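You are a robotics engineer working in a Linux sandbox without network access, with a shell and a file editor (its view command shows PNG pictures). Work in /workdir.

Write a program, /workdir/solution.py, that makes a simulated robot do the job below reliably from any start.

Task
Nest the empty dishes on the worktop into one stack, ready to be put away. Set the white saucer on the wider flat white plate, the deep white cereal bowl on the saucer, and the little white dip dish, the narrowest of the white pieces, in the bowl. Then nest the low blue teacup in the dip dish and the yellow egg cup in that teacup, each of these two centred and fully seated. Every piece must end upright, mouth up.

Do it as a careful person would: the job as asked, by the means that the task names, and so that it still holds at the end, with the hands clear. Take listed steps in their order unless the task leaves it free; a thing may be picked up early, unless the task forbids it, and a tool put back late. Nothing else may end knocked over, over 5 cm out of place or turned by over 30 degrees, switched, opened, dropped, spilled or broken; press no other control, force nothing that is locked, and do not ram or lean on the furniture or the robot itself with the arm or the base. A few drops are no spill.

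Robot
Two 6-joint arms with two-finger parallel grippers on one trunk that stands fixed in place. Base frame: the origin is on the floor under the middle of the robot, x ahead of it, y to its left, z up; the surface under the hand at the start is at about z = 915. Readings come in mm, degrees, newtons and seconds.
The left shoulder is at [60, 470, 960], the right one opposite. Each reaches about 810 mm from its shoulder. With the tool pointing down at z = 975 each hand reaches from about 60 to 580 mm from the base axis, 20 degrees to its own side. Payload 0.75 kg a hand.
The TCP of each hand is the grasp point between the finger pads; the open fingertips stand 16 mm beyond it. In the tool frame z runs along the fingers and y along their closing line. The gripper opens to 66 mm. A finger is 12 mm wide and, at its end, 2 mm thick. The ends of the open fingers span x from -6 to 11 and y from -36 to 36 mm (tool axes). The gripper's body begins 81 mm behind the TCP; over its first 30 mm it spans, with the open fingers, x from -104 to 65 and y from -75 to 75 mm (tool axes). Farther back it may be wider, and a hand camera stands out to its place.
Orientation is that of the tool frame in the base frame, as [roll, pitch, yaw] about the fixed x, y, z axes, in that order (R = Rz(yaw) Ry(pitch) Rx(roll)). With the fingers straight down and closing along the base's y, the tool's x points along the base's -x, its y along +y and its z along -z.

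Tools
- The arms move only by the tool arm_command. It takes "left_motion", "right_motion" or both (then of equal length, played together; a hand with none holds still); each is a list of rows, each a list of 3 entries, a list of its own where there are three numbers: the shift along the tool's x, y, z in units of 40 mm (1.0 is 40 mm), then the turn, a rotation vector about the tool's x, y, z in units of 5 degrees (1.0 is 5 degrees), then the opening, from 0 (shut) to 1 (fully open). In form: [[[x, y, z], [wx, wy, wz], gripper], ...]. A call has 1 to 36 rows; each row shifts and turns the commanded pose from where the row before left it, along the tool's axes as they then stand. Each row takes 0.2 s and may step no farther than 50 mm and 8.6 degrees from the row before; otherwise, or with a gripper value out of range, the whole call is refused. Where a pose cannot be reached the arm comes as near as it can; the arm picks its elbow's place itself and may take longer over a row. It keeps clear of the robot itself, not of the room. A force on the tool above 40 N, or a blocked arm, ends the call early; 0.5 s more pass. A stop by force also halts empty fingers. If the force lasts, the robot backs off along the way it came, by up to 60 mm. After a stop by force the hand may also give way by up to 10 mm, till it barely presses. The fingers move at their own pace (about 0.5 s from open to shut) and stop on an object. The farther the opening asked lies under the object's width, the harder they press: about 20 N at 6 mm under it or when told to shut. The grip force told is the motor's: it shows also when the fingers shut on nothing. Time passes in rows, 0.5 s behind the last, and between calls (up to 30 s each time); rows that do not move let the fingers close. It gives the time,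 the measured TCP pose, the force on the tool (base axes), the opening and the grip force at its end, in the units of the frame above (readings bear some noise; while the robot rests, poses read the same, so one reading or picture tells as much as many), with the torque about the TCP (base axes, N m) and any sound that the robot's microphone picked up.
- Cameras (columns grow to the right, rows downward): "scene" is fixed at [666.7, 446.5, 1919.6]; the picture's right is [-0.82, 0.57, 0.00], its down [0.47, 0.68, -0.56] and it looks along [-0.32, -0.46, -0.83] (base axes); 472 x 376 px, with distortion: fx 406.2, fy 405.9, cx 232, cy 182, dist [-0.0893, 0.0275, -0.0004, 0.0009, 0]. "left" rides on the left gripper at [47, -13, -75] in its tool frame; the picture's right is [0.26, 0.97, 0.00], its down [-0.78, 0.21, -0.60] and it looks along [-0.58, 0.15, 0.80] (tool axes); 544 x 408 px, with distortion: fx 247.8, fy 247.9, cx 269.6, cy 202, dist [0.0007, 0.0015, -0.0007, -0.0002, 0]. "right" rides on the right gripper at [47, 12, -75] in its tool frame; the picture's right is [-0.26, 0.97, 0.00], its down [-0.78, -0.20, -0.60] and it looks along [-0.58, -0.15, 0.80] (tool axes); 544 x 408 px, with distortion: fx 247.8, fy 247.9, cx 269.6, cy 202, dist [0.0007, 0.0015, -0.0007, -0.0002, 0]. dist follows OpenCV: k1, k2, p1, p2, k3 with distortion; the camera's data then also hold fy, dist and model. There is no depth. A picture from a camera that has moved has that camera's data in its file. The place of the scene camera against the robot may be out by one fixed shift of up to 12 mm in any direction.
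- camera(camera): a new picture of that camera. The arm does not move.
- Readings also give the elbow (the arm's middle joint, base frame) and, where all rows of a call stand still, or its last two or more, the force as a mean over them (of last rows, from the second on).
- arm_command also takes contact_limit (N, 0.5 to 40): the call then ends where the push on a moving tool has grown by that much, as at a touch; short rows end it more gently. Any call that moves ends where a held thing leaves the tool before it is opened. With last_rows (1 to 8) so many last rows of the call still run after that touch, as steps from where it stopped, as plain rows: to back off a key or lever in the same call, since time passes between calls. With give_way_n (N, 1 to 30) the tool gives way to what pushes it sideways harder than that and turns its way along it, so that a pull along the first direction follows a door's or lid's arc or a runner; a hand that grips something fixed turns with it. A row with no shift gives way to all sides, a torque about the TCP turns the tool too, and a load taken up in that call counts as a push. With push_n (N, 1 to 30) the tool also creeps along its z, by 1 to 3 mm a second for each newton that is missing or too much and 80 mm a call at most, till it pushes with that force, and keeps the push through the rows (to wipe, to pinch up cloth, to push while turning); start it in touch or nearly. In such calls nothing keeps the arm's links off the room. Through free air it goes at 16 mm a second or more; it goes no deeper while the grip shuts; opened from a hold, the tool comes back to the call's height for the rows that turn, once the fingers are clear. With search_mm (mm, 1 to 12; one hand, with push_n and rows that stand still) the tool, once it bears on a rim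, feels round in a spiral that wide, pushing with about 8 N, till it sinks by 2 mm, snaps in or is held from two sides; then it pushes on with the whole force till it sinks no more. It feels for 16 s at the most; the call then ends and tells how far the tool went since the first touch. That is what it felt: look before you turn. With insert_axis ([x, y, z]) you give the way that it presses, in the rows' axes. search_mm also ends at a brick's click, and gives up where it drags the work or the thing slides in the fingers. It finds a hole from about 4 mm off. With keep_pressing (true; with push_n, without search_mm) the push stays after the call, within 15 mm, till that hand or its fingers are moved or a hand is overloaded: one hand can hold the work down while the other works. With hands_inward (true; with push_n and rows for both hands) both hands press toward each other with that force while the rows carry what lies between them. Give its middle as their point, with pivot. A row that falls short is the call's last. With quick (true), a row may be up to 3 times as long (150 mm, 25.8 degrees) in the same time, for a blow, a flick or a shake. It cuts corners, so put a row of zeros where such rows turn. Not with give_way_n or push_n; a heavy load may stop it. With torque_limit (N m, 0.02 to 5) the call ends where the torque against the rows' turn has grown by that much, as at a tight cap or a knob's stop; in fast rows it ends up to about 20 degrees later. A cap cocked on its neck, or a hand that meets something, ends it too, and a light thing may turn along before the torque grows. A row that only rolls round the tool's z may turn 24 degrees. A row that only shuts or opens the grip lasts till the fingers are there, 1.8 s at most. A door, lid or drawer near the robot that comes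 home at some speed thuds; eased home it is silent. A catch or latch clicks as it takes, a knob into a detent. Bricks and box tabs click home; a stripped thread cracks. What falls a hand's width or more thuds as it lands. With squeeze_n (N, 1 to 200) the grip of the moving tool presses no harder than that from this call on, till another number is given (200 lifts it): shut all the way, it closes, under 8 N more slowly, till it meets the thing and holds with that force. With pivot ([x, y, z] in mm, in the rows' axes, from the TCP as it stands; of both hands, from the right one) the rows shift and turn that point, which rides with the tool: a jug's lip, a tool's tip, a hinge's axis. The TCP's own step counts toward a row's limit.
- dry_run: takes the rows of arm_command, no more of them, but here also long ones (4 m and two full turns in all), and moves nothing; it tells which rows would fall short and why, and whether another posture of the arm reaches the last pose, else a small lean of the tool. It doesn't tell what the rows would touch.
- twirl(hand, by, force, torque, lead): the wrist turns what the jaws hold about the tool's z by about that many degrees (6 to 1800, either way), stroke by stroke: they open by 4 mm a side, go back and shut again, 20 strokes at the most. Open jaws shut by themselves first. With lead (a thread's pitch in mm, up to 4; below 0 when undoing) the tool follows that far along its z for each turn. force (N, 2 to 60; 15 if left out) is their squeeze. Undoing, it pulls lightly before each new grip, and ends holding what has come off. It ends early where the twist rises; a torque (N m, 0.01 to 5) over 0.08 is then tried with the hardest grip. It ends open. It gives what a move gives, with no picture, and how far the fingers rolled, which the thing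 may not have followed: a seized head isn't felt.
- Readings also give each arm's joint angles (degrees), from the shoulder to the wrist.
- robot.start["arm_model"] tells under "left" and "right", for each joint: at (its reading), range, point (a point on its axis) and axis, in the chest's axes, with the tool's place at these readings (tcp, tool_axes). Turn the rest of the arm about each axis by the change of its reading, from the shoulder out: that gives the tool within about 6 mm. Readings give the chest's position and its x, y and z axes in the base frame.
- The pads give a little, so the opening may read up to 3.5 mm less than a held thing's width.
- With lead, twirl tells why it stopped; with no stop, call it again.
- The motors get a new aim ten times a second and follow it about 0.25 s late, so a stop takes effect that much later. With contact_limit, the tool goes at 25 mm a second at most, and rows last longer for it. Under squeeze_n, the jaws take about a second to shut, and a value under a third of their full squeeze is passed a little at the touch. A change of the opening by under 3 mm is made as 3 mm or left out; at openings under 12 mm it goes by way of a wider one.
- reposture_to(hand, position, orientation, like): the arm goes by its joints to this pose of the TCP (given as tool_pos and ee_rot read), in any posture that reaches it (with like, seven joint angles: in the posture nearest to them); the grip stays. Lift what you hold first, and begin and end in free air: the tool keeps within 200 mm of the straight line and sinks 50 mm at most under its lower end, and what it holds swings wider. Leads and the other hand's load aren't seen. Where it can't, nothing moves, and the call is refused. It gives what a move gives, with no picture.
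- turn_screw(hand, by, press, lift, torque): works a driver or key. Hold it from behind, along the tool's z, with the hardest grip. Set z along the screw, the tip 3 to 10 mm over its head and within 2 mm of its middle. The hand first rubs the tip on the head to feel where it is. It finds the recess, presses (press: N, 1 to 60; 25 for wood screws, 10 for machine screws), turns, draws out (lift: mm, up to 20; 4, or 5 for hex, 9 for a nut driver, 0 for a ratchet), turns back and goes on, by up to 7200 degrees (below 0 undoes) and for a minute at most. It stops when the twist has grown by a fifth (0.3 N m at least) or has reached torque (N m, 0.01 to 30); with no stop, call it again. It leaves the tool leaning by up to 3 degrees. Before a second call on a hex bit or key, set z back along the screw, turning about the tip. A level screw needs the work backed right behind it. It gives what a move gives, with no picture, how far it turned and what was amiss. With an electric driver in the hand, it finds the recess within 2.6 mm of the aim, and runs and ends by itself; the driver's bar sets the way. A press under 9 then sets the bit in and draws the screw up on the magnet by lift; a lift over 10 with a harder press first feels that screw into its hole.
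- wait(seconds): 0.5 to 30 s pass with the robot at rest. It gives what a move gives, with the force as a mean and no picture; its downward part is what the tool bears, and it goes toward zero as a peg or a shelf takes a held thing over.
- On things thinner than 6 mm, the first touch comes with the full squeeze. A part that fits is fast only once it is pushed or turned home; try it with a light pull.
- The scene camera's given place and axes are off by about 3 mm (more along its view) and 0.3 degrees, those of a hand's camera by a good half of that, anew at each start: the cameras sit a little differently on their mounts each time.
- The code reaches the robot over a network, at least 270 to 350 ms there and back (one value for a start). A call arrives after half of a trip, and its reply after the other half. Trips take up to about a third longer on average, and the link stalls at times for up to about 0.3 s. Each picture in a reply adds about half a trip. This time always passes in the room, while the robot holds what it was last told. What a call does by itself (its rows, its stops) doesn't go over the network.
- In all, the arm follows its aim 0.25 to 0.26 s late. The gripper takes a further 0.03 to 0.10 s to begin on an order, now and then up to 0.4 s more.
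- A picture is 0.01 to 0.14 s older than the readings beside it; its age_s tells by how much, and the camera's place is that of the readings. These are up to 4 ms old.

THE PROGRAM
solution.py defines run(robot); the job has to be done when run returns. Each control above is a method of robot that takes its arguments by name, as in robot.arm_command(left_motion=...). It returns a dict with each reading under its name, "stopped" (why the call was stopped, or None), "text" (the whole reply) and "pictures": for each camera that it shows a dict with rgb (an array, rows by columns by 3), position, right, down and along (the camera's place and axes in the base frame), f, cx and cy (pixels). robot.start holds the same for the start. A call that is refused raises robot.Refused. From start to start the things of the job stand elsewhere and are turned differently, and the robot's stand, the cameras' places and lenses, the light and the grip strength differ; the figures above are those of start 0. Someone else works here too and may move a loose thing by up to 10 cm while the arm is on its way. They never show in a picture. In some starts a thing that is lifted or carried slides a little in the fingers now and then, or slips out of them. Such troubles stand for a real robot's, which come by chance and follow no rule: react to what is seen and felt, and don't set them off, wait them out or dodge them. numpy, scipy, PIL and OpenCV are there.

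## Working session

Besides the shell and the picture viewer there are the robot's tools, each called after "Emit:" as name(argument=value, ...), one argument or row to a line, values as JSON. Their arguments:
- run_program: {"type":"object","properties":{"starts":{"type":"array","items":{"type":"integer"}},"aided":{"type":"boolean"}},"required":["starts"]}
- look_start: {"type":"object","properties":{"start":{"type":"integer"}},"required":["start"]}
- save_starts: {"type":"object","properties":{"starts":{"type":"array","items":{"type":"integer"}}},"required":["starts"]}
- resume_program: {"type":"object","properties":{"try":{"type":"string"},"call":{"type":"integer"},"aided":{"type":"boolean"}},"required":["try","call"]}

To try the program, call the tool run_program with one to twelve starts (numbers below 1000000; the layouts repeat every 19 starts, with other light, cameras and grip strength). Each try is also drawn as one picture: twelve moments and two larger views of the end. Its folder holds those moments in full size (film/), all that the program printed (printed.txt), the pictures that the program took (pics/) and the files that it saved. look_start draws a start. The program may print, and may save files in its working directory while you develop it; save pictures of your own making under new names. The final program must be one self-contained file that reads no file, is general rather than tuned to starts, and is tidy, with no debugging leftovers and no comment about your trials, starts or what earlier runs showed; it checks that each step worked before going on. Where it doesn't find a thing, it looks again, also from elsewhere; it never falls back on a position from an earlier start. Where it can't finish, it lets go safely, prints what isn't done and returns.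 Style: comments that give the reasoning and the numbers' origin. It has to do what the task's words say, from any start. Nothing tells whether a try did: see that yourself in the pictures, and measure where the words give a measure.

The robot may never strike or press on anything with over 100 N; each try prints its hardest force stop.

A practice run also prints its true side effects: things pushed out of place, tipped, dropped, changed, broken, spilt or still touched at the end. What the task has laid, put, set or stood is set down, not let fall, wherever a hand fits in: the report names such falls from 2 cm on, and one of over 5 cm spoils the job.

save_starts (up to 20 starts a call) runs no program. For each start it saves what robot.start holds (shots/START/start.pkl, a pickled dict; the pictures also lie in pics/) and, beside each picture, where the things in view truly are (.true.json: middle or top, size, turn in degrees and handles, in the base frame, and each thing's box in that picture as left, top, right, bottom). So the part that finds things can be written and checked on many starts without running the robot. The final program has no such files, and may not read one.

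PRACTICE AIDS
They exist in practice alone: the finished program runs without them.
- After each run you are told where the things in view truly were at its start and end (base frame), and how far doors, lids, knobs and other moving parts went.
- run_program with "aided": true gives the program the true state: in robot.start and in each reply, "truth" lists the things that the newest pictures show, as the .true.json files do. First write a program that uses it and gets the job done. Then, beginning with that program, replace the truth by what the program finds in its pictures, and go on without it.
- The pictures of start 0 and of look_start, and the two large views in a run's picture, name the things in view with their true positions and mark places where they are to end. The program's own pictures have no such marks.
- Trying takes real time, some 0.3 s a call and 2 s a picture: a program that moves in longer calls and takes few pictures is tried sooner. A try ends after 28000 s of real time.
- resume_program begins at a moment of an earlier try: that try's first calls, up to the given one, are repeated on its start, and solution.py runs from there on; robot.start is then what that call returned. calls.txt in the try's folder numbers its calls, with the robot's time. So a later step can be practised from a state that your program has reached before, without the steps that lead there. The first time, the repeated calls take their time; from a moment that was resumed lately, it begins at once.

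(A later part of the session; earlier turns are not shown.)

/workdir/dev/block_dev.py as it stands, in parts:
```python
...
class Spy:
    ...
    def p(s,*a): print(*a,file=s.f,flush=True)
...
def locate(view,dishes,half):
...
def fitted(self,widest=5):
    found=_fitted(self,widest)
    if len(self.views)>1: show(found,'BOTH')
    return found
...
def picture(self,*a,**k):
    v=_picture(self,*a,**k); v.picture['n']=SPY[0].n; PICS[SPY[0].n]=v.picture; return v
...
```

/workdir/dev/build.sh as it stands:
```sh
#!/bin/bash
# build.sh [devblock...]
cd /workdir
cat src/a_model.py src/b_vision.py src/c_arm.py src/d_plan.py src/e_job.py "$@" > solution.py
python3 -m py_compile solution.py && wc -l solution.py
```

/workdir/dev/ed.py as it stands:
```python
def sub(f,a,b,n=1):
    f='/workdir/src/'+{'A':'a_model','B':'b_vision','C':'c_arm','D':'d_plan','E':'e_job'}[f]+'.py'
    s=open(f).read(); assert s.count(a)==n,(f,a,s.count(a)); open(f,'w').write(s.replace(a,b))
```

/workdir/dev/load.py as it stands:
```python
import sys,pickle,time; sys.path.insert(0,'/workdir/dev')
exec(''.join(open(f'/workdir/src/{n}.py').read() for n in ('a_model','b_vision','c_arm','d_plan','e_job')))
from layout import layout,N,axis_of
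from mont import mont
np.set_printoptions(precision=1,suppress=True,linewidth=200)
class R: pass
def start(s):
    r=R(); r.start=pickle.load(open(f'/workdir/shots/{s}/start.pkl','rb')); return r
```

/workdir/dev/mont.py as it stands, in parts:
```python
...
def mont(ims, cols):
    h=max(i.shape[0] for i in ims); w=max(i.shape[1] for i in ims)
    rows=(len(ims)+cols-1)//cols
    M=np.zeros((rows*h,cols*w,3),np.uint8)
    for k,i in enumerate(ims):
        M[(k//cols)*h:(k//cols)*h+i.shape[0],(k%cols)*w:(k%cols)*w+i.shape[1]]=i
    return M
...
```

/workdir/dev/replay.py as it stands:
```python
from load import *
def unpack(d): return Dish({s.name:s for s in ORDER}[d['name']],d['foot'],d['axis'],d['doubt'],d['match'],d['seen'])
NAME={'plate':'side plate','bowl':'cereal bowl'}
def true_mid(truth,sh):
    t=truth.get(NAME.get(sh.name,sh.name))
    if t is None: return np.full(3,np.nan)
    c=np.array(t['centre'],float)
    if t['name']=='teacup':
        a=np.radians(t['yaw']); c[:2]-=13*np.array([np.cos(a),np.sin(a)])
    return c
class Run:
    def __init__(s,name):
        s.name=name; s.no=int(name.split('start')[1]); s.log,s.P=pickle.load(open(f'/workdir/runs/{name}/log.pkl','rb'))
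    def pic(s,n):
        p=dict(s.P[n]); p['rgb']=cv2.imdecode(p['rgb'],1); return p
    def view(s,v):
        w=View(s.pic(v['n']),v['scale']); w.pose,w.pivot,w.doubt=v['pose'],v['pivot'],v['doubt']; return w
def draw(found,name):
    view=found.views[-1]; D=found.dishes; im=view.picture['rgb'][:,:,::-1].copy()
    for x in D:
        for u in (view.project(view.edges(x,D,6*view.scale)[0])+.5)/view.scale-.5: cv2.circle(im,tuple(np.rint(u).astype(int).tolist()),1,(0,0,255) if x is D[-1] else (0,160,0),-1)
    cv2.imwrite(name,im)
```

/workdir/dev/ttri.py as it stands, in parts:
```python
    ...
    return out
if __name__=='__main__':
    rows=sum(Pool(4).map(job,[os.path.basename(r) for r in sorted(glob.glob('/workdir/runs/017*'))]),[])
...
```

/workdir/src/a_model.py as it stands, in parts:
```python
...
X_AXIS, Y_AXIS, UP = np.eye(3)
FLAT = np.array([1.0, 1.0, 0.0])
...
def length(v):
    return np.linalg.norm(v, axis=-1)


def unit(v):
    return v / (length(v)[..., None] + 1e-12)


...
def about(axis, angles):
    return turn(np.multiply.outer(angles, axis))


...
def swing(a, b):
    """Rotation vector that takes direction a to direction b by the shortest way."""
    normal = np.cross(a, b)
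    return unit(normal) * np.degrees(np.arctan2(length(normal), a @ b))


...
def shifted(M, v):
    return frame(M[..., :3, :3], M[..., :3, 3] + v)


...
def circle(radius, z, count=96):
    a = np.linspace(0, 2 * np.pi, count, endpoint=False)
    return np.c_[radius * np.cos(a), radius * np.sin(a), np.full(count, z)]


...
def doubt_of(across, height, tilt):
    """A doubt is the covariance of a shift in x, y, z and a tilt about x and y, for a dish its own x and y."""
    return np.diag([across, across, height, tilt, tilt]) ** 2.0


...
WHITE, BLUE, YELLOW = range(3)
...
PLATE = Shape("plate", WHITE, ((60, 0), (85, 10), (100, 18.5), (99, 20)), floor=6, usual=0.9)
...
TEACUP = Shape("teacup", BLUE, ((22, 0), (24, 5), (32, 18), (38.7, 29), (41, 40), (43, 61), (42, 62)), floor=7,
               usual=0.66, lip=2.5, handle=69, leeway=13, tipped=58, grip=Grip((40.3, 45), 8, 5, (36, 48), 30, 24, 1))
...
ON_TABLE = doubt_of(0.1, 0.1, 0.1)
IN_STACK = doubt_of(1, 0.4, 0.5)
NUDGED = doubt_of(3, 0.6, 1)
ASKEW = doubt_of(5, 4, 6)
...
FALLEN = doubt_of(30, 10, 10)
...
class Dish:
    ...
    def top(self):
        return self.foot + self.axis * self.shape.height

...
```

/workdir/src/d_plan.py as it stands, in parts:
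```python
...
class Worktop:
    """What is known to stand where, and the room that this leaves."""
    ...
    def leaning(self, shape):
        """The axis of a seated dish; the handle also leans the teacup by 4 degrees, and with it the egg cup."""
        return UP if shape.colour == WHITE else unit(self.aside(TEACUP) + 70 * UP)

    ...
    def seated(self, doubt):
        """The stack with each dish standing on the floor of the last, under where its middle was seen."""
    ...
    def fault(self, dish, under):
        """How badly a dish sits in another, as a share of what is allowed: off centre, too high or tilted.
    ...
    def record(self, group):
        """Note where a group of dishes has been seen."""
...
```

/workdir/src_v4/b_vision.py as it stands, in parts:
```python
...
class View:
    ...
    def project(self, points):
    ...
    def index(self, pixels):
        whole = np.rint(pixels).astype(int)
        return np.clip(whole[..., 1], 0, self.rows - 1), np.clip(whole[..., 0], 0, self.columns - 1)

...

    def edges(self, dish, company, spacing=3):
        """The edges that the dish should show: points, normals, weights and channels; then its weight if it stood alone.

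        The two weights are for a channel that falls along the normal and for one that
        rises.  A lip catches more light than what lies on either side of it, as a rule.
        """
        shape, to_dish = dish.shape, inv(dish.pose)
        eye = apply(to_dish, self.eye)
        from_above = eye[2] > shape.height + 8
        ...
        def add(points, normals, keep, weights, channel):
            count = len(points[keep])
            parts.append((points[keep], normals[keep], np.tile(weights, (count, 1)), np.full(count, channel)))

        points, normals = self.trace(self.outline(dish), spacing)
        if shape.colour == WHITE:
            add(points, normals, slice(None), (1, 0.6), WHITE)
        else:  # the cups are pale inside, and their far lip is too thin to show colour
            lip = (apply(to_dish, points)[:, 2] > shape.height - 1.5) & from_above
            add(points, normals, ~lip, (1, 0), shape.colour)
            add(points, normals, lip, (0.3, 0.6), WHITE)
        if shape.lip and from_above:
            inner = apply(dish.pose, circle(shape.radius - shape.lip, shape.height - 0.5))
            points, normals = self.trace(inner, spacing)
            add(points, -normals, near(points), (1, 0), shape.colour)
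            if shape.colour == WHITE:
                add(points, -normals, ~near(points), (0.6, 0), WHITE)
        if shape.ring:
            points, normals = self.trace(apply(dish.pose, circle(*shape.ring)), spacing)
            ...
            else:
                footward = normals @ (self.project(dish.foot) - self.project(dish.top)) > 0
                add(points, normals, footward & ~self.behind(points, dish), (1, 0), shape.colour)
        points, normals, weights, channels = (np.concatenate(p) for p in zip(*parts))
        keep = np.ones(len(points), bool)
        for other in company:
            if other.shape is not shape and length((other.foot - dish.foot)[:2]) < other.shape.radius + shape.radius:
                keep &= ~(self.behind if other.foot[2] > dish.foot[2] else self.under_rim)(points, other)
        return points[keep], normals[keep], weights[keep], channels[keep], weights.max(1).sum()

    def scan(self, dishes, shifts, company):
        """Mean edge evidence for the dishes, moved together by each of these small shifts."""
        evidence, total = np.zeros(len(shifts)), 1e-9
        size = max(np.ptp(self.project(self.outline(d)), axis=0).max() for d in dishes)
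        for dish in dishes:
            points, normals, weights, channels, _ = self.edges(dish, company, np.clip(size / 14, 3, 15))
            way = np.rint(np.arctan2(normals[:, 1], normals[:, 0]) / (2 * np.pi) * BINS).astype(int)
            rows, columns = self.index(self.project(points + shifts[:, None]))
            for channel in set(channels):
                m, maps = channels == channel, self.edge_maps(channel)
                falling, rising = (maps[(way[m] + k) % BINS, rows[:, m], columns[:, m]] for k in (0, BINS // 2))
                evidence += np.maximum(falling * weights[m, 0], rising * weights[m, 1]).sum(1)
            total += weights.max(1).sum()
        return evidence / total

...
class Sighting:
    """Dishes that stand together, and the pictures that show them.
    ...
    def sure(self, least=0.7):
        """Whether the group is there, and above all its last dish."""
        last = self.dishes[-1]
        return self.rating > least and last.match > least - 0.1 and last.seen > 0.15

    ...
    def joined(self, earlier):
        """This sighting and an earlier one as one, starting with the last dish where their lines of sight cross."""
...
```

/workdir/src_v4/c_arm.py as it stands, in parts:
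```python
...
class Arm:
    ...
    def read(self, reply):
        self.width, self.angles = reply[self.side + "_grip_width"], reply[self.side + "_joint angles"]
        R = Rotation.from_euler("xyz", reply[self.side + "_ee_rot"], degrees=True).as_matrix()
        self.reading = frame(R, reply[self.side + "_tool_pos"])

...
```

```bash
cd /workdir/dev; ls ../runs | tr '\n' ' '; cat > tcheck.py <<'E'
from replay import *
import glob,os
from multiprocessing import Pool
if os.environ.get('PATCH'): exec(open(os.environ['PATCH']).read())
def cases(name):
    r=Run(name); out=[]; L=[e for e in r.log if e['tag'] in('exam','BOTH')]
    for a,b,c in zip(L,L[1:],L[2:]):
        if c['tag']=='BOTH' and a['tag']==b['tag']=='exam' and a['n']<b['n']==c['n'] and len(a['found'])==len(c['found'])>=int(os.environ.get('MIN',5)) and a['given'][1][-1]['doubt'][0,0]==25 and a['given'][1][-2]['doubt'][0,0]!=1: out.append((name,a,b))
    return out
def one(case):
    name,a,b=case; r=Run(name); top=Worktop([]); D=[unpack(d) for d in a['given'][1]]; top.stack=D[:-1]; T=b['truth']; top.handle=T['teacup']['yaw']
    f=locate(r.view(a['given'][0]),[*top.seated(NUDGED),D[-1]],40); s1=f.sure()
    top.record(f.dishes[:-1]); v=r.view(b['given'][0]).shifted((f.dishes[0].foot-b['given'][1][0]['foot'])*FLAT)
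    g=locate(v,second(top,f),25).joined(f); top.record(g.dishes); d=g.dishes[-1]; u=top.stack[-1]
    base=g.dishes[0].middle-true_mid(T,PLATE); err=lambda x:x.middle-base-true_mid(T,x.shape); tt=lambda x:T[NAME.get(x.shape.name,x.shape.name)].get('tilt')
    if os.environ.get('DRAW'): draw(g,f'/tmp/c_{name}_{b["n"]}.jpg'); draw(replace(g,views=g.views[:1]),f'/tmp/c_{name}_{a["n"]}.jpg')
    return dict(name=name,n=b['n'],sh=d.shape.name[:3],e=err(d),eu=err(u),t=d.tilt,T=tt(d),dt=length(swing(d.axis,top.leaning(d.shape))),fault=top.fault(d,u),m=d.match,mu=g.dishes[-2].match,sure=(s1,g.sure(.65)),true=true_mid(T,d.shape)-true_mid(T,u.shape))
if 'second' not in globals():
    def second(top,f): return [*top.seated(IN_STACK), replace(f.dishes[-1], doubt=ASKEW)]
if __name__=='__main__':
    C=[c for p in sys.argv[1:] for n in sorted(glob.glob(f'/workdir/runs/{p}_*')) if os.path.exists(n+'/log.pkl') for c in cases(os.path.basename(n))]
    with Pool(2) as p: O=p.map(one,C)
    for sh in ('sau','bow','dip','tea','egg'):
        X=[o for o in O if o['sh']==sh]
        if not X: continue
        for o in X:
            if os.environ.get('ALL') or o['fault']>.8 or abs(o['e']).max()>3.5 or not all(o['sure']): print(o['name'],o['n'],sh,'e',o['e'],'eu',o['eu'],f"t{o['t']:.1f}/{o['T']} dt{o['dt']:.1f} f{o['fault']:.2f} m{o['m']:.2f} mu{o['mu']:.2f}",'true',o['true'],'' if all(o['sure']) else o['sure'])
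        E=np.array([o['e'] for o in X]); U=np.array([o['eu'] for o in X])
        print('==',sh,len(X),'mean',E.mean(0),'sd',E.std(0),'under',U.mean(0),U.std(0),'tilt err %.1f %.1f'%(np.mean([o['t']-o['T'] for o in X]),np.std([o['t']-o['T'] for o in X])),'m %.2f mu %.2f'%(np.mean([o['m'] for o in X]),np.mean([o['mu'] for o in X])))
E
export OMP_NUM_THREADS=1 OPENBLAS_NUM_THREADS=1; time timeout 550 python3 tcheck.py 016 017 018 | sed -E 's/ +/ /g; s/\. / /g; s/\.\]/]/g'
```

```text
002_start0 003_start0 004_start0 005_start21 005_start23 005_start26 005_start28 005_start31 005_start34 005_start36 005_start37 006_start0 007_start18 008_start18 009_start0 010_start0 011_start10 011_start13 011_start18 012_start18 013_start10 013_start13 013_start18 014_start10 014_start13 014_start18 015_start10 015_start13 015_start18 016_start38 016_start39 016_start40 016_start41 016_start42 016_start43 016_start44 016_start45 016_start46 016_start47 016_start48 016_start56 017_start60 017_start62 017_start63 017_start64 017_start65 017_start66 017_start68 017_start69 017_start72 017_start73 017_start74 017_start75 018_start66 016_start39 208 tea e [-3.1 -2.1 -3.9] eu [-0.6 2.7 -0.1] t7.3/4 dt4.8 f0.60 m1.06 mu0.62 true [ 0.6 4.5 27 ] 
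016_start43 267 tea e [-1.7 -3.9 -1.9] eu [ 1.8 -5.1 0 ] t5.1/4 dt4.2 f0.52 m0.91 mu0.16 true [-4.8 0.5 26 ] 
017_start60 192 tea e [-4.2 -1 -2.8] eu [ 0.1 0.7 -0 ] t5.0/3 dt1.3 f0.31 m0.97 mu0.20 true [ 5 -1.1 27 ] 
017_start62 239 tea e [-0.8 2.4 -4 ] eu [ 1.9 0.8 -1.1] t6.0/5 dt6.4 f0.80 m1.13 mu0.00 true [-5.3 2.2 26 ] 
017_start65 194 tea e [-2.8 -0.4 -3.9] eu [-0.9 5.8 -0.2] t5.8/4 dt1.9 f0.51 m1.06 mu0.61 true [ 2.7 4.1 27 ] 
017_start68 234 tea e [-3.4 0.9 -2.7] eu [ 0.8 1 -0.2] t7.7/6 dt6.9 f0.86 m1.07 mu0.28 true [ 3.2 -6.2 27 ] 
017_start69 193 tea e [ 0.8 -1.2 -3.9] eu [ 1.3 4.8 -0.2] t4.6/3 dt5.5 f0.68 m1.05 mu0.45 true [-5.8 -0.3 27 ] 
017_start73 188 tea e [-4.3 -5.5 -4.8] eu [-3 -5.9 -0.1] t5.1/5 dt1.7 f0.21 m0.83 mu1.04 true [ 4.1 -3.6 27 ] 
017_start74 189 tea e [-1.8 1.7 -3.9] eu [ 0.3 -1.9 -0.1] t3.4/4 dt1.2 f0.29 m1.01 mu0.71 true [ 0.8 -5 27 ] 
018_start66 67 tea e [-2.8 -0.5 -5 ] eu [ 0.2 -0.1 0 ] t4.2/3 dt3.3 f0.41 m0.85 mu1.03 true [ 3.2 -4.2 27 ] 
== tea 26 mean [-2.3 -0.7 -3 ] sd [1.3 2.1 1.1] under [-0.2 0.3 -0.2] [1.4 2.6 0.2] tilt err 0.2 1.5 m 0.99 mu 0.60
016_start44 282 egg e [-4.8 5 -0.1] eu [-2.6 1.8 -2.4] t3.8/3 dt7.6 f0.95 m0.81 mu0.66 true [ 0.1 -0.2 6 ] 
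016_start48 251 egg e [-4.4 2 -1.4] eu [-2.7 -1.3 -2.2] t7.8/3 dt4.9 f0.62 m0.85 mu0.65 true [-1.2 -0 6 ] 
017_start60 262 egg e [-5.4 -4.2 0.6] eu [-2.7 -1.4 -2.3] t7.4/4 dt4.8 f0.60 m0.93 mu0.79 true [-0.7 0.7 7 ] 
017_start62 297 egg e [-3.3 -4.2 0.5] eu [ 1.2 -1.5 -3 ] t4.1/5 dt4.8 f0.60 m0.73 mu0.81 true [ 1.4 -0 6 ] 
017_start64 261 egg e [-4.8 -1.6 -1.3] eu [-0.4 -1.9 -3.3] t6.2/4 dt8.3 f1.04 m0.74 mu0.90 true [-0.1 -0.5 6 ] 
017_start65 253 egg e [-5.4 -0.3 -0.5] eu [-0.9 -1.8 -3.1] t10.2/4 dt7.5 f0.94 m0.81 mu0.84 true [ 0.3 -0.1 6 ] 
017_start68 276 egg e [-2.9 -4 0.2] eu [-1.7 6.3 -3.2] t10.3/5 dt11.9 f1.48 m0.86 mu0.46 true [0.8 2.2 6 ] 
017_start68 336 egg e [-1.9 -4.5 -2.7] eu [-1.3 -2.3 -2.1] t5.1/4 dt6.2 f0.77 m0.80 mu0.90 true [-0.4 -0 7 ] 
017_start69 253 egg e [-1.3 -2.3 -2.5] eu [-0.1 0.1 -3.4] t6.6/3 dt8.5 f1.06 m0.82 mu0.49 true [-0.2 0.3 6 ] 
017_start72 309 egg e [-5.6 -4 -0.1] eu [ 0.4 1.5 -2.2] t5.4/3 dt9.4 f1.17 m0.70 mu0.77 true [1.8 0.3 7 ] 
017_start74 252 egg e [-5.9 2 -0.4] eu [-0.7 -0.1 -3.2] t11.3/4 dt9.2 f1.15 m0.76 mu0.81 true [1 0 6] 
017_start75 259 egg e [-4.3 3.2 -2.3] eu [-3.5 -3.7 -1.9] t3.3/4 dt6.4 f1.15 m0.81 mu0.35 true [-0 1.1 7 ] 
018_start66 128 egg e [-1.4 -4.6 -2.5] eu [ 2.9 -2.5 -2 ] t8.5/3 dt10.0 f1.25 m0.68 mu0.48 true [-0 -0.6 7 ] 
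018_start66 187 egg e [-0.7 -4.8 -2.6] eu [-0.9 1.3 -1.9] t8.5/3 dt10.3 f1.29 m0.69 mu0.79 true [-0.5 -0.1 7 ] 
== egg 14 mean [-3.7 -1.6 -1.1] sd [1.7 3.2 1.2] under [-0.9 -0.4 -2.6] [1.7 2.4 0.6] tilt err 3.3 2.5 m 0.78 mu 0.69
real	0m44.615s
user	1m23.212s
sys	0m1.583s
```

```bash
cd /workdir/dev; cat > tzoom.py <<'E'
from tcheck import *
def truefit(name,e):
    r=Run(name); T=e['truth']; D=[unpack(d) for d in e['found']]; top=Worktop([]); top.handle=T['teacup']['yaw']
    base=D[0].middle-true_mid(T,PLATE); X=[]
    for d in D:
        t=T[NAME.get(d.shape.name,d.shape.name)]; ax=UP if d.shape.colour==WHITE else about(UP,top.handle+180)@about(Y_AXIS,t['tilt'])@UP
        X.append(Dish(d.shape,true_mid(T,d.shape)+base-ax*d.shape.height/2,ax,ON_TABLE if d.shape is PLATE else doubt_of(.4,.3,.2) if d.shape.colour==WHITE else FALLEN))
    v=r.view(e['views'][-1]); f=Sighting([v],X).fitted(3)
    return f.views[0],f.dishes[:4]+X[4:]
if __name__=='__main__':
    ims=[]
    for name in sys.argv[1:]:
        _,a,b=cases(name)[-1]
        for e in (a,b):
            v,X=truefit(name,e); c=v.project(X[-2].top).astype(int); k=4; h=56
            im=cv2.resize(v.picture['rgb'][c[1]-h:c[1]+h,c[0]-h:c[0]+h,::-1],None,fx=k,fy=k,interpolation=cv2.INTER_CUBIC); im=np.clip(im*1.4,0,255).astype(np.uint8)
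            for x in X[-2:]:
                P,_,_,ch,_=v.edges(x,X,6)
                for u,q in zip(v.project(P),ch): cv2.circle(im,tuple(np.rint((u-c+h+.5)*k-.5).astype(int).tolist()),1,(0,0,255) if q else (0,255,0),-1)
            ims.append(im)
    cv2.imwrite('v.png',mont(ims,4))
E
python3 tzoom.py 017_start60 017_start65 017_start74 018_start66
```

```text
(no output)
```

View /workdir/dev/v.png

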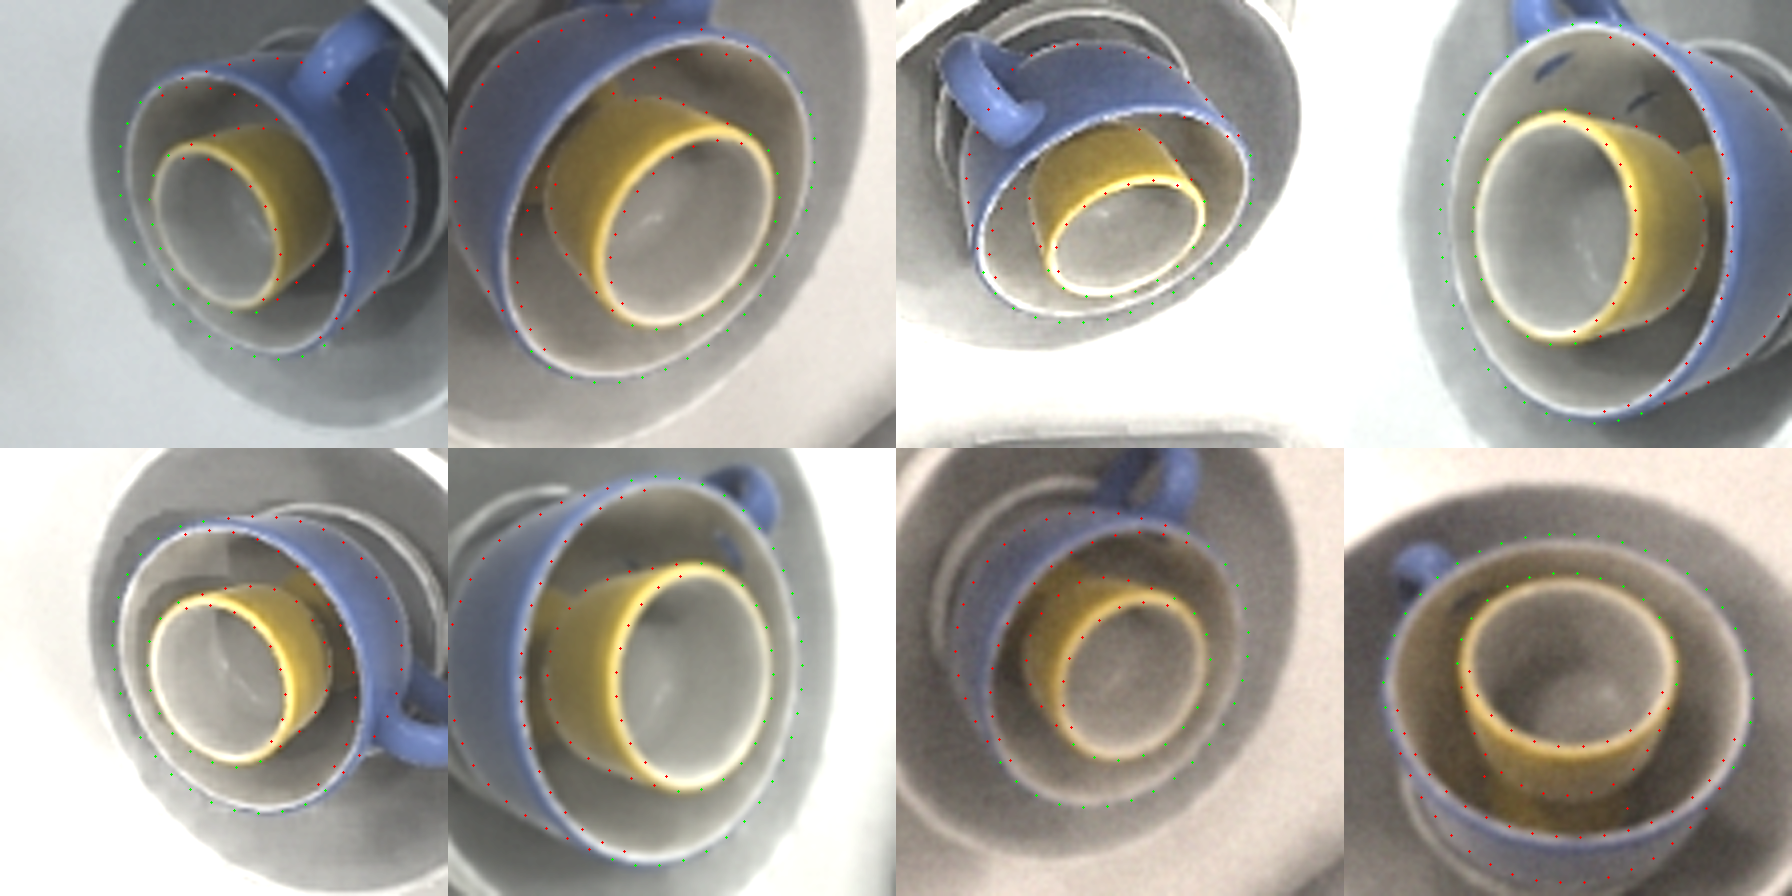

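```bash
cd /workdir/dev; cat > /tmp/mk.py <<'E'
import sys,inspect,textwrap
s=open('/workdir/src/b_vision.py').read(); a=s.index('    def edges(self'); b=s.index('    def scan(')
src=textwrap.dedent(s[a:b])
lip=sys.argv[2]; deep=float(sys.argv[3])
src=src.replace("(0.3, 0.6), WHITE)",f"({lip}) if len(company)>1 else (0.3, 0.6), WHITE)")
src=src.replace("    return points[keep]",f"""            if shape.colour==YELLOW and other.shape is TEACUP: keep&=points[:,2]>other.top[2]-{deep}
    return points[keep]""")
open(sys.argv[1],'w').write(src+"\nView.edges=edges\n")
E
export OMP_NUM_THREADS=1 OPENBLAS_NUM_THREADS=1
for v in "0.6,0.3 99" "0.6,0 99" "0.3,0.6 10" "0.6,0.3 10" "0.6,0.3 3"; do python3 /tmp/mk.py /tmp/patch.py $v; echo "## $v"; PATCH=/tmp/patch.py python3 tcheck.py 016 017 018 | grep == ; done
```

```text
## 0.6,0.3 99
== tea 26 mean [-0.7 -0.5 -2. ] sd [1.1 1.4 0.6] under [-0.2  0.3 -0.2] [1.5 2.5 0.2] tilt err 0.4 0.7 m 1.09 mu 0.66
== egg 14 mean [-1.1 -0.1 -0.8] sd [1.  1.  0.7] under [-0.4  0.3 -2.3] [1.6 1.8 0.5] tilt err -0.1 1.3 m 0.97 mu 0.91
## 0.6,0 99
== tea 26 mean [-0.7 -0.4 -2.1] sd [1.1 1.4 0.6] under [-0.2  0.3 -0.2] [1.5 2.5 0.2] tilt err 0.4 0.7 m 1.09 mu 0.67
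== egg 14 mean [-1.1 -0.1 -0.8] sd [1.  1.  0.7] under [-0.4  0.3 -2.3] [1.6 1.8 0.5] tilt err -0.1 1.3 m 0.97 mu 0.91
## 0.3,0.6 10
== tea 26 mean [-2.3 -0.7 -3. ] sd [1.3 2.1 1.1] under [-0.2  0.3 -0.2] [1.4 2.6 0.2] tilt err 0.2 1.5 m 0.99 mu 0.60
== egg 14 mean [-3.3 -0.7 -1.2] sd [2.1 3.6 1. ] under [-1.2 -0.4 -2.5] [1.7 2.8 0.5] tilt err 2.7 2.4 m 0.99 mu 0.69
## 0.6,0.3 10
== tea 26 mean [-0.7 -0.5 -2. ] sd [1.1 1.4 0.6] under [-0.2  0.3 -0.2] [1.5 2.5 0.2] tilt err 0.4 0.7 m 1.09 mu 0.66
== egg 14 mean [-1.2 -0.1 -0.8] sd [1.  1.  0.6] under [-0.5  0.3 -2.3] [1.6 1.8 0.5] tilt err -0.1 1.3 m 1.22 mu 0.92
## 0.6,0.3 3
== tea 26 mean [-0.7 -0.5 -2. ] sd [1.1 1.4 0.6] under [-0.2  0.3 -0.2] [1.5 2.5 0.2] tilt err 0.4 0.7 m 1.09 mu 0.66
== egg 14 mean [-1.2 -0.2 -0.8] sd [1.1 1.  0.7] under [-0.5  0.3 -2.3] [1.6 1.8 0.5] tilt err -0.1 1.3 m 1.23 mu 0.91
```

```bash
cd /workdir/dev; cat twatch.py; sed -i 's/^from replay import \*/from replay import *\nimport os\nif os.environ.get("PATCH"): exec(open(os.environ["PATCH"]).read())/' twatch.py; python3 /tmp/mk.py /tmp/patch.py 0.6,0.3 99; export OMP_NUM_THREADS=1 OPENBLAS_NUM_THREADS=1; (timeout 500 python3 twatch.py 017 > /tmp/w1.txt 2>&1 & PATCH=/tmp/patch.py timeout 500 python3 twatch.py 017 > /tmp/w2.txt 2>&1; wait); tail -n 12 /tmp/w1.txt /tmp/w2.txt | cut -c1-170
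```

```text
import pickle,numpy as np,glob,sys,re
np.set_printoptions(precision=0,suppress=True)
exec(open('/workdir/dev/load.py').read()) if 0 else None
for r in sorted(glob.glob('/workdir/runs/%s*'%sys.argv[1])):
    try: log,P=pickle.load(open(r+'/log.pkl','rb'))
    except Exception as e: continue
    L=open(r+'/trace.txt').read().split('\n'); out=[]
    ang={}
    for e in log:
        if e['tag']=='BOTH':
            c=e['found'][-1]['foot']; a,b=[v['pose'][:3,3]-c for v in e['views'][-2:]]
            ang[e['n']]=(np.degrees(np.arccos(a@b/np.linalg.norm(a)/np.linalg.norm(b))),np.linalg.norm(b))
    held=False
    for l in L:
        if 'lifted' in l: held=True
        if ' out ' in l: held=False
        m=re.match(r'\s*(\d+) BOTH (\w+) .* err\[(.*?)\]',l)
        if m and held:
            v=np.array(m[3].split(),float); out.append(f"{m[2]} {np.hypot(*v[:2]):.0f}/{v[2]:.0f} a{ang[int(m[1])][0]:.0f} d{ang[int(m[1])][1]:.0f}")
    print(r[-7:],' | '.join(out))
==> /tmp/w1.txt <==
start60 sau 1/1 a44 d315 | bow 1/0 a31 d333 | dip 2/2 a32 d319 | tea 2/-1 a31 d313 | egg 2/-2 a31 d330
start62 sau 2/-3 a42 d306 | bow 0/-0 a36 d330 | dip 3/1 a35 d313 | tea 2/2 a32 d395 | egg 4/2 a29 d329
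start63 sau 1/-2 a33 d314 | bow 1/3 a31 d339 | dip 2/2 a31 d320 | tea 2/2 a31 d314
start64 sau 2/-4 a37 d306 | bow 2/0 a31 d336 | dip 2/0 a35 d302 | tea 0/-0 a36 d323 | egg 2/2 a35 d332
start65 sau 3/4 a46 d314 | bow 1/1 a34 d340 | dip 2/2 a30 d317 | tea 2/0 a35 d307 | egg 1/1 a28 d322
start66 sau 2/4 a22 d303 | bow 1/0 a20 d332 | dip 11/3 a30 d295
start68 sau 0/1 a34 d399 | bow 8/13 a36 d345 | dip 1/-0 a32 d321 | tea 1/-0 a34 d326 | egg 5/2 a26 d324 | egg 1/-1 a40 d321
start69 sau 4/-3 a43 d307 | bow 1/0 a34 d320 | dip 0/1 a34 d319 | tea 2/2 a32 d316 | egg 3/1 a26 d326
start72 sau 1/2 a42 d315 | bow 1/-1 a36 d334 | dip 1/-1 a39 d312 | tea 2/0 a25 d319 | egg 4/-1 a30 d337
start73 sau 1/-2 a41 d309 | bow 2/1 a30 d329 | dip 1/2 a36 d313 | tea 1/0 a28 d310
start74 sau 4/-0 a22 d308 | bow 1/0 a31 d324 | dip 1/1 a42 d320 | tea 2/1 a26 d314 | egg 4/1 a30 d326
start75 sau 1/2 a26 d388 | bow 3/3 a22 d326 | dip 17/10 a28 d384 | tea 2/-1 a27 d315 | egg 6/5 a24 d398

==> /tmp/w2.txt <==
start60 sau 1/1 a44 d315 | bow 1/0 a31 d333 | dip 2/2 a32 d319 | tea 2/-1 a31 d313 | egg 2/-2 a31 d330
start62 sau 2/-3 a42 d306 | bow 0/-0 a36 d330 | dip 3/1 a35 d313 | tea 2/2 a32 d395 | egg 4/2 a29 d329
start63 sau 1/-2 a33 d314 | bow 1/3 a31 d339 | dip 2/2 a31 d320 | tea 2/2 a31 d314
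start64 sau 2/-4 a37 d306 | bow 2/0 a31 d336 | dip 2/0 a35 d302 | tea 0/-0 a36 d323 | egg 2/2 a35 d332
start65 sau 3/4 a46 d314 | bow 1/1 a34 d340 | dip 2/2 a30 d317 | tea 2/0 a35 d307 | egg 1/1 a28 d322
start66 sau 2/4 a22 d303 | bow 1/0 a20 d332 | dip 11/3 a30 d295
start68 sau 0/1 a34 d399 | bow 8/13 a36 d345 | dip 1/-0 a32 d321 | tea 1/-0 a34 d326 | egg 5/2 a26 d324 | egg 1/-1 a40 d321
start69 sau 4/-3 a43 d307 | bow 1/0 a34 d320 | dip 0/1 a34 d319 | tea 2/2 a32 d316 | egg 3/1 a26 d326
start72 sau 1/2 a42 d315 | bow 1/-1 a36 d334 | dip 1/-1 a39 d312 | tea 2/0 a25 d319 | egg 4/-1 a30 d337
start73 sau 1/-2 a41 d309 | bow 2/1 a30 d329 | dip 1/2 a36 d313 | tea 1/0 a28 d310
start74 sau 4/-0 a22 d308 | bow 1/0 a31 d324 | dip 1/1 a42 d320 | tea 2/1 a26 d314 | egg 4/1 a30 d326
start75 sau 1/2 a26 d388 | bow 3/3 a22 d326 | dip 17/10 a28 d384 | tea 2/-1 a27 d315 | egg 6/5 a24 d398
```

```bash
cd /workdir/dev; cat > tcarried.py <<'E'
from tcheck import *
def one(c):
    name,e=c; r=Run(name); D=[unpack(d) for d in e['given'][1]]; T=e['truth']
    f=locate(r.view(e['given'][0]),D,e['half']); d=f.dishes[-1]
    err=d.middle-f.dishes[0].middle-true_mid(T,d.shape)+true_mid(T,PLATE); v=f.views[0]; ray=unit(d.top-v.eye); up=unit(UP-ray*ray[2])
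    h=true_mid(T,d.shape)[2]
    return d.shape.name[:3],e['tag'],0 if h>1040 else 1 if h>995 else 2,np.array([err@ray,err@up,err@np.cross(ray,up)]),d.tilt-T[d.shape.name].get('tilt'),d.match
if __name__=='__main__':
    C=[]
    for p in sys.argv[1:]:
        for n in sorted(glob.glob(f'/workdir/runs/{p}_*')):
            if not os.path.exists(n+'/log.pkl'): continue
            n=os.path.basename(n); seen=set()
            for e in Run(n).log:
                if e['tag'] in('exam','watch') and len(e['found'])>=5 and e['n'] not in seen and e['found'][-1]['name'] in e['truth'] and (e['tag']=='watch' or e['given'][1][-1]['foot'][2]>985): C.append((n,e)); seen.add(e['n'])
    with Pool(2) as p: O=p.map(one,C)
    for k in sorted({o[:3] for o in O}):
        X=[o for o in O if o[:3]==k]; E=np.array([o[3] for o in X]); t=np.array([o[4] for o in X])
        print(k,len(X),'med',np.median(E,0),'mad',np.mean(abs(E-np.median(E,0)),0),'tilt %.1f %.1f m %.2f'%(np.median(t),np.mean(abs(t)),np.mean([o[5] for o in X])))
E
export OMP_NUM_THREADS=1 OPENBLAS_NUM_THREADS=1; python3 tcarried.py 016 017 018; PATCH=/tmp/patch.py python3 tcarried.py 016 017 018
```

```text
('egg', 'exam', 0) 30 med [ 3.3 -1.4  0.8] mad [4.3 1.9 1.3] tilt 0.5 2.5 m 0.96
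('egg', 'watch', 0) 17 med [ 1.9 -1.1  0. ] mad [3.4 1.4 0.9] tilt -1.7 1.9 m 0.97
('egg', 'watch', 1) 18 med [ 2.5 -1.3  0.6] mad [3.9 2.3 1.7] tilt -1.8 2.0 m 0.62
('egg', 'watch', 2) 14 med [ 1.5 -1.2 -0.6] mad [4.6 3.4 3.2] tilt -1.9 2.1 m 0.34
('tea', 'exam', 0) 56 med [-0.6 -0.8 -0.2] mad [3.2 1.2 1.4] tilt 0.1 0.7 m 0.87
('tea', 'watch', 1) 66 med [-2.2 -1.1  0. ] mad [2.  0.8 1. ] tilt -0.6 0.8 m 0.86
('tea', 'watch', 2) 36 med [-1.1 -1.6  0. ] mad [3.2 1.7 0.9] tilt -0.6 0.8 m 0.87
('egg', 'exam', 0) 30 med [ 3.4 -1.4  0.6] mad [4.5 2.2 1.2] tilt 0.7 2.6 m 0.93
('egg', 'watch', 0) 17 med [ 2.9 -1.2  0.1] mad [3.5 1.5 0.9] tilt -1.7 1.9 m 0.96
('egg', 'watch', 1) 18 med [ 2.5 -1.4 -0.1] mad [3.8 2.2 1.9] tilt -1.8 2.0 m 0.64
('egg', 'watch', 2) 14 med [ 1.5 -1.5 -0.4] mad [4.6 3.3 2.6] tilt -1.9 2.2 m 0.37
('tea', 'exam', 0) 56 med [-0.6 -0.9 -0. ] mad [3.8 1.1 1.4] tilt 0.4 1.0 m 0.84
('tea', 'watch', 1) 66 med [-2.1 -1.  -0.3] mad [2.1 0.8 1.1] tilt -0.6 0.7 m 0.78
('tea', 'watch', 2) 36 med [-1.1 -1.5 -0.1] mad [2.8 1.4 0.9] tilt -0.6 0.8 m 0.98
```

```bash
cd /workdir/dev; python3 - <<'E'
from ed import sub
sub('B','''            add(points, normals, lip, (0.3, 0.6), WHITE)
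''','''            # That lip is darker than the worktop, but lighter than the shaded inside of the stack.
            add(points, normals, lip, (0.6, 0.3) if len(company) > 1 else (0.3, 0.6), WHITE)
''')
E
export OMP_NUM_THREADS=1 OPENBLAS_NUM_THREADS=1; MIN=2 python3 tcheck.py 016 017 018 | sed -E 's/ +/ /g; s/\. / /g; s/\.\]/]/g'; cd ..; dev/build.sh dev/block_dev.py dev/block_resume.py
```

```text
016_start47 103 sau e [ 0.1 0.1 -0 ] eu [0 0 0] t0.6/0 dt0.6 f0.91 m1.09 mu0.93 true [-4 12 6] 
== sau 23 mean [-0.4 -0.1 1.6] sd [0.6 0.4 1 ] under [0 0 0] [0 0 0] tilt err 0.8 0.4 m 1.05 mu 0.88
017_start64 92 bow e [-1.6 -2 5.2] eu [-0.7 -0.1 0 ] t2.3/0 dt2.3 f0.87 m1.01 mu1.08 true [ 1 -2 30] 
== bow 23 mean [-0.7 -0 -0.3] sd [0.6 0.7 1.6] under [-0.1 0 -0 ] [0.7 0.6 0 ] tilt err 0.7 0.6 m 1.09 mu 1.11
017_start62 204 dip e [-0.3 0 -0.6] eu [-1.7 -0 0 ] t3.5/2 dt3.5 f0.86 m1.10 mu1.10 true [ 8 1 -10] 
017_start65 151 dip e [-1 -0.2 -1.1] eu [-0.6 0.8 -0.3] t2.6/4 dt2.6 f0.92 m1.11 mu1.20 true [-1 11 -9] 
017_start69 135 dip e [ 0.4 -0.4 -1.2] eu [ 0.4 0.6 -0.1] t1.4/3 dt1.4 f0.82 m1.06 mu1.21 true [ 0 10 -9] 
017_start75 184 dip e [-3 -9.3 -0.4] eu [-3.6 -9.2 0.1] t1.3/0 dt1.3 f0.36 m1.11 mu1.19 true [ 0 4 -11] 
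== dip 22 mean [-0.1 -0.5 -1 ] sd [0.8 2 0.5] under [-0.8 -0.3 -0.2] [0.8 2 0.1] tilt err 0.5 0.9 m 1.06 mu 1.16
017_start73 188 tea e [-2.8 -5.6 -2.2] eu [-3.1 -5.8 0 ] t5.9/5 dt4.6 f0.58 m0.98 mu1.04 true [ 4.1 -3.6 27 ] 
== tea 26 mean [-0.7 -0.5 -2 ] sd [1.1 1.4 0.6] under [-0.2 0.3 -0.2] [1.5 2.5 0.2] tilt err 0.4 0.7 m 1.09 mu 0.66
== egg 14 mean [-1.1 -0.1 -0.8] sd [1 1 0.7] under [-0.4 0.3 -2.3] [1.6 1.8 0.5] tilt err -0.1 1.3 m 0.97 mu 0.91
1703 solution.py
```

Emit:
resume_program(
  try="017_start63",
  call=215,
  aided=true,
)

```text
start 63: the program ran to its end; ended at 912 s after 161 calls; force stops 0; side effects: none; picture: runs/019_start63/film.png
truly, at the start (base frame, mm): saucer middle [338.0, 231.0, 925.0], turned -4.0 degrees; side plate middle [407.0, -8.0, 925.0], turned 136.0 degrees; cereal bowl middle [377.0, -322.0, 949.0], turned 137.0 degrees; dip dish middle [541.0, -315.0, 930.0], turned 92.0 degrees; teacup middle [515.0, 276.0, 946.0], turned 0.0 degrees; egg cup middle [685.0, -81.0, 946.0], turned -153.0 degrees
truly, at the end (base frame, mm): saucer middle [409.0, -7.0, 931.0], turned 27.0 degrees; side plate middle [407.0, -8.0, 925.0], turned 136.0 degrees; cereal bowl middle [410.0, -7.0, 961.0], turned 147.0 degrees; dip dish middle [413.0, -10.0, 950.0], turned 142.0 degrees; teacup middle [419.0, -15.0, 976.0], turned -38.0 degrees; egg cup middle [409.0, -6.0, 982.0], turned -156.0 degrees
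truly, parts that move: kettle switch turns from 0 (shut) to 14 (open) degrees: 0 at the start, 0 to 0 on the way, 0 at the end; kettle lid turns from 0 (shut) to 82 (open) degrees: -0 at the start, -0 to -0 on the way, -0 at the end; spray bottle trigger turns from 0 (shut) to 20 (open) degrees: -0 at the start, -0 to -0 on the way, -0 at the end; left base cupboard door turns from 0 (shut) to 108 (open) degrees: 0 at the start, 0 to 0 on the way, 0 at the end; top drawer slides from 0 (shut) to 575 (open) mm: 0 at the start, 0 to 0 on the way, 0 at the end; second drawer slides from 0 (shut) to 575 (open) mm: 0 at the start, 0 to 0 on the way, 0 at the end; right base cupboard door turns from 0 (shut) to 108 (open) degrees: 0 at the start, 0 to 0 on the way, 0 at the end
resume keys ['left_tool_pos', 'chest position', 'truth', 'pictures', 'arm_model'] []
Setback: the egg cup is not where it was
Setback: the egg cup is not where it was
Setback: the egg cup is not where it was
Setback: the egg cup does not show over the stack
All six dishes are nested.
```

```bash
cd /workdir; sed -E 's/ +/ /g; s/\. / /g; s/\.\]/]/g' runs/019_start63/trace.txt | cut -c1-170
```

```text
 10 exam tea 0.87/0.5 1.13/0.2 1.20/0.7 0.00/0.0 1.20/0.5 t4.0 rel[-3.7 3.1 24.1] err[-0.3 -0.7 -1.9] T3
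 12 exam egg 0.31/1.0 t0.0 est[ 368.8 -685.9] true[ 364 -660 938]t86
 12 exam egg 0.83/1.0 t86.1 est[ 360.1 -671.1] true[ 364 -660 938]t86
 12 exam egg 0.97/1.0 t86.0 est[ 359.8 -671.9] true[ 364 -660 938]t86
 12 exam egg 0.64/1.0 t86.0 est[ 355.5 -674.6] true[ 364 -660 938]t86
STACK 0.16 0.13 0.26 0.12 | [407 -8 925]t0 [409 -7 931]t0 [409 -7 961]t0 [407 -5 950]t0 [403.6 -1.2 976 ]t3
PLAN 14 egg cup right pitch 120 side 1 bearings 220 160 cost 24.0 (array([ 462., -219., 936]), 86) handle -37.0
 17 pick egg 0.80/1.0 t86.0 est[ 360.7 -655.5] true[ 364 -660 938]t86
 19 pick egg 0.93/1.0 t86.0 est[ 361.9 -658.9] true[ 364 -660 938]t86
 27 shut w 47.8 [ 365 -659 938]t86
 28 lifted w 47.8 [ 364 -660 967]t86
 34 seat w 47.5 dip[407 -5 950]t0 tea[403.6 -1.2 976 ]t3 egg[ 447 -244 938]t86
 36 open w 56.4 dip[407 -5 950]t0 tea[403.6 -1.2 976 ]t3 egg[ 450 -245 938]t87
 37 out dip[407 -5 950]t0 tea[403.6 -1.2 976 ]t3 egg[ 452 -247 938]t87
 39 exam egg 1.01/0.8 t86.0 est[ 451.1 -253.1] true[ 452 -247 938]t87
STACK 0.16 0.13 0.26 0.12 | [407 -8 925]t0 [409 -7 931]t0 [409 -7 961]t0 [407 -5 950]t0 [403.6 -1.2 976 ]t3
PLAN 41 egg cup right pitch 36 side -1 bearings 330 110 cost 2.2 None handle -37.0
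 43 pick egg 0.89/0.7 t86.0 est[ 454.6 -231.5] true[ 452 -247 938]t87
 45 pick egg 0.00/0.3 t86.0 est[ 454.9 -235.8] true[ 452 -247 938]t87
## 45 Setback: the egg cup is not where it was
 46 seat w 66.0 dip[407 -5 950]t0 tea[403.6 -1.2 976 ]t3 egg[ 452 -247 938]t87
 49 open w 66.0 dip[407 -5 950]t0 tea[403.6 -1.2 976 ]t3 egg[ 452 -247 938]t87
 50 out dip[407 -5 950]t0 tea[403.6 -1.2 976 ]t3 egg[ 452 -247 938]t87
 52 exam egg 1.02/0.9 t86.0 est[ 451 -255.2] true[ 452 -247 938]t87
STACK 0.16 0.13 0.26 0.12 | [407 -8 925]t0 [409 -7 931]t0 [409 -7 961]t0 [407 -5 950]t0 [403.6 -1.2 976 ]t3
PLAN 54 egg cup right pitch 36 side 1 bearings 150 290 cost 2.2 None handle -37.0
 56 pick egg 0.90/0.7 t86.0 est[ 456.1 -232.6] true[ 452 -247 938]t87
 58 pick egg 0.00/0.3 t86.0 est[ 459.7 -233 ] true[ 452 -247 938]t87
## 58 Setback: the egg cup is not where it was
 59 seat w 66.0 dip[407 -5 950]t0 tea[403.6 -1.2 976 ]t3 egg[ 452 -247 938]t87
 62 open w 66.0 dip[407 -5 950]t0 tea[403.6 -1.2 976 ]t3 egg[ 452 -247 938]t87
 63 out dip[407 -5 950]t0 tea[403.6 -1.2 976 ]t3 egg[ 452 -247 938]t87
 65 exam egg 1.05/0.9 t86.0 est[ 456 -255] true[ 452 -247 938]t87
STACK 0.16 0.13 0.26 0.12 | [407 -8 925]t0 [409 -7 931]t0 [409 -7 961]t0 [407 -5 950]t0 [403.6 -1.2 976 ]t3
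PLAN 67 egg cup right pitch 36 side -1 bearings 330 110 cost 3.7 None handle -37.0
 69 pick egg 0.89/0.8 t86.0 est[ 457.3 -232.4] true[ 452 -247 938]t87
 71 pick egg 0.00/0.2 t86.0 est[ 462.6 -234.3] true[ 452 -247 938]t87
## 71 Setback: the egg cup is not where it was
 72 seat w 66.0 dip[407 -5 950]t0 tea[403.6 -1.2 976 ]t3 egg[ 452 -247 938]t87
 75 open w 66.0 dip[407 -5 950]t0 tea[403.6 -1.2 976 ]t3 egg[ 452 -247 938]t87
 76 out dip[407 -5 950]t0 tea[403.6 -1.2 976 ]t3 egg[ 452 -247 938]t87
 78 exam egg 1.03/0.9 t86.0 est[ 457.9 -257.3] true[ 452 -247 938]t87
STACK 0.16 0.13 0.26 0.12 | [407 -8 925]t0 [409 -7 931]t0 [409 -7 961]t0 [407 -5 950]t0 [403.6 -1.2 976 ]t3
PLAN 80 egg cup right pitch 36 side 1 bearings 150 290 cost 3.7 None handle -37.0
 82 pick egg 0.89/0.8 t86.0 est[ 457.4 -233.8] true[ 452 -247 938]t87
 84 pick egg 1.02/0.3 t86.0 est[ 459.1 -234.5] true[ 452 -247 938]t87
 88 shut w 43.6 [ 452 -247 938]t87
 89 lifted w 43.6 [ 451 -247 964]t87
 97 exam egg 0.88/0.5 0.98/0.3 1.19/0.7 0.32/0.0 0.85/0.5 0.30/0.5 t0.4 rel[ 2.9 3.1 91.2] err[-22.4 -1.1 -16.8] T74
 99 exam egg 0.85/0.5 1.11/0.1 0.87/0.6 0.00/0.0 1.09/0.5 0.27/0.8 t1.4 rel[ -7.9 -30.4 91.9] err[-33.3 -34.6 -15.1] T74
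 101 exam egg 0.91/0.5 1.03/0.5 1.06/0.8 0.12/0.0 1.17/0.7 0.48/0.4 t1.9 rel[37.5 10.4 90.9] err[ 12.1 6.3 -16.1] T74
## 101 Setback: the egg cup does not show over the stack
 114 seat w 40.0 dip[407 -5 950]t0 tea[403.6 -1.2 976 ]t3 egg[ 447 -269 946]t0
 116 open w 56.0 dip[407 -5 950]t0 tea[403.6 -1.2 976 ]t3 egg[ 447 -269 946]t0
 117 out dip[407 -5 950]t0 tea[403.6 -1.2 976 ]t3 egg[ 447 -269 946]t0
 119 exam egg 0.34/0.9 t86.0 est[ 491.8 -240.2] true[ 447 -269 946]t0
 119 exam egg 0.96/0.9 t0.0 est[ 458.4 -271.6] true[ 447 -269 946]t0
 121 exam tea 0.93/0.5 1.08/0.2 1.21/0.7 0.00/0.0 1.22/0.6 t4.0 rel[-3.4 2.1 24.2] err[ 0 -1.8 -1.8] T3
STACK 0.16 0.16 0.26 0.11 | [407 -8 925]t0 [409 -7 931]t0 [409 -7 961]t0 [407 -5 950]t0 [403.6 -1.2 976 ]t3
PLAN 123 egg cup right pitch -36 side 1 bearings 130 140 cost 1.6 None handle -37.0
 125 pick egg 1.02/0.9 t0.0 est[ 454.7 -264.8] true[ 447 -269 946]t0
 127 pick egg 1.14/0.9 t0.0 est[ 452.3 -264.6] true[ 447 -269 946]t0
 131 shut w 44.9 [ 448 -269 946]t0
 132 lifted w 44.9 [ 448 -270 973]t1
 136 exam egg 0.91/0.5 1.00/0.4 1.14/0.7 0.36/0.0 1.04/0.7 1.06/0.4 t0.5 rel[ 1.9 -10 90.1] err[ 0.5 -0.2 -1.9] T0
 138 exam egg 0.87/0.6 1.07/0.4 1.06/0.8 0.59/0.1 1.01/0.7 1.04/0.5 t3.9 rel[ 7.8 -7.6 88.3] err[ 6.4 1.2 -4.7] T0
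 138 BOTH egg 0.88/0.6 1.03/0.4 1.11/0.7 1.11/0.1 1.01/0.7 0.97/0.4 t0.6 rel[-0.8 -6.2 95.3] err[-2.2 2.7 2.3] T0
 142 watch egg 0.81/0.6 1.00/0.4 1.13/0.6 0.60/0.1 1.09/0.6 1.00/0.4 t0.4 rel[ 1.9 -1.7 71.9] err[-2.5 3.2 2.9] T1
 146 watch egg 0.70/0.6 0.94/0.4 1.15/0.5 0.24/0.0 1.06/0.4 0.63/0.2 t1.0 rel[ 2.5 -3.9 32.5] err[-2.9 2.9 3.5] T1
 150 watch egg 0.67/0.6 1.00/0.4 1.24/0.4 0.31/0.1 0.03/0.4 0.14/0.1 t0.2 rel[-1.5 4.9 12.1] err[-3.8 6.9 3.1] T1
 151 seat w 44.9 dip[412 -10 950]t0 tea[408.8 -6 976 ]t3 egg[410 -7 984]t1
 153 open w 55.6 dip[413 -10 951]t1 tea[408.8 -7 976 ]t3 egg[409 -7 983]t3
 154 out dip[413 -10 950]t0 tea[408.8 -7 976 ]t3 egg[409 -6 982]t3
 157 exam egg 0.86/0.5 0.97/0.2 1.24/0.8 0.69/0.1 1.10/0.6 1.00/0.5 t3.2 rel[-1.2 1.2 6.6] err[-1.4 0.2 0.6] T3
 160 exam egg 1.00/0.6 1.15/0.4 1.06/0.7 0.30/0.1 1.06/0.7 0.97/0.6 t3.2 rel[ 0.4 -0.3 5.9] err[ 0.2 -1.2 -0.1] T3
 160 BOTH egg 0.95/0.5 1.09/0.3 1.15/0.8 0.38/0.1 1.08/0.7 0.94/0.6 t2.8 rel[-1.7 0.8 7.8] err[-1.9 -0.2 1.8] T3
STACK 0.15 0.09 0.26 0.59 0.27 | [407 -8 925]t0 [409 -7 931]t0 [410 -7 961]t0 [413 -10 950]t0 [408.8 -7 976 ]t3 [409 -6 982]t3
## 161 All six dishes are nested.
calls 161 real 824 cpu 41
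```

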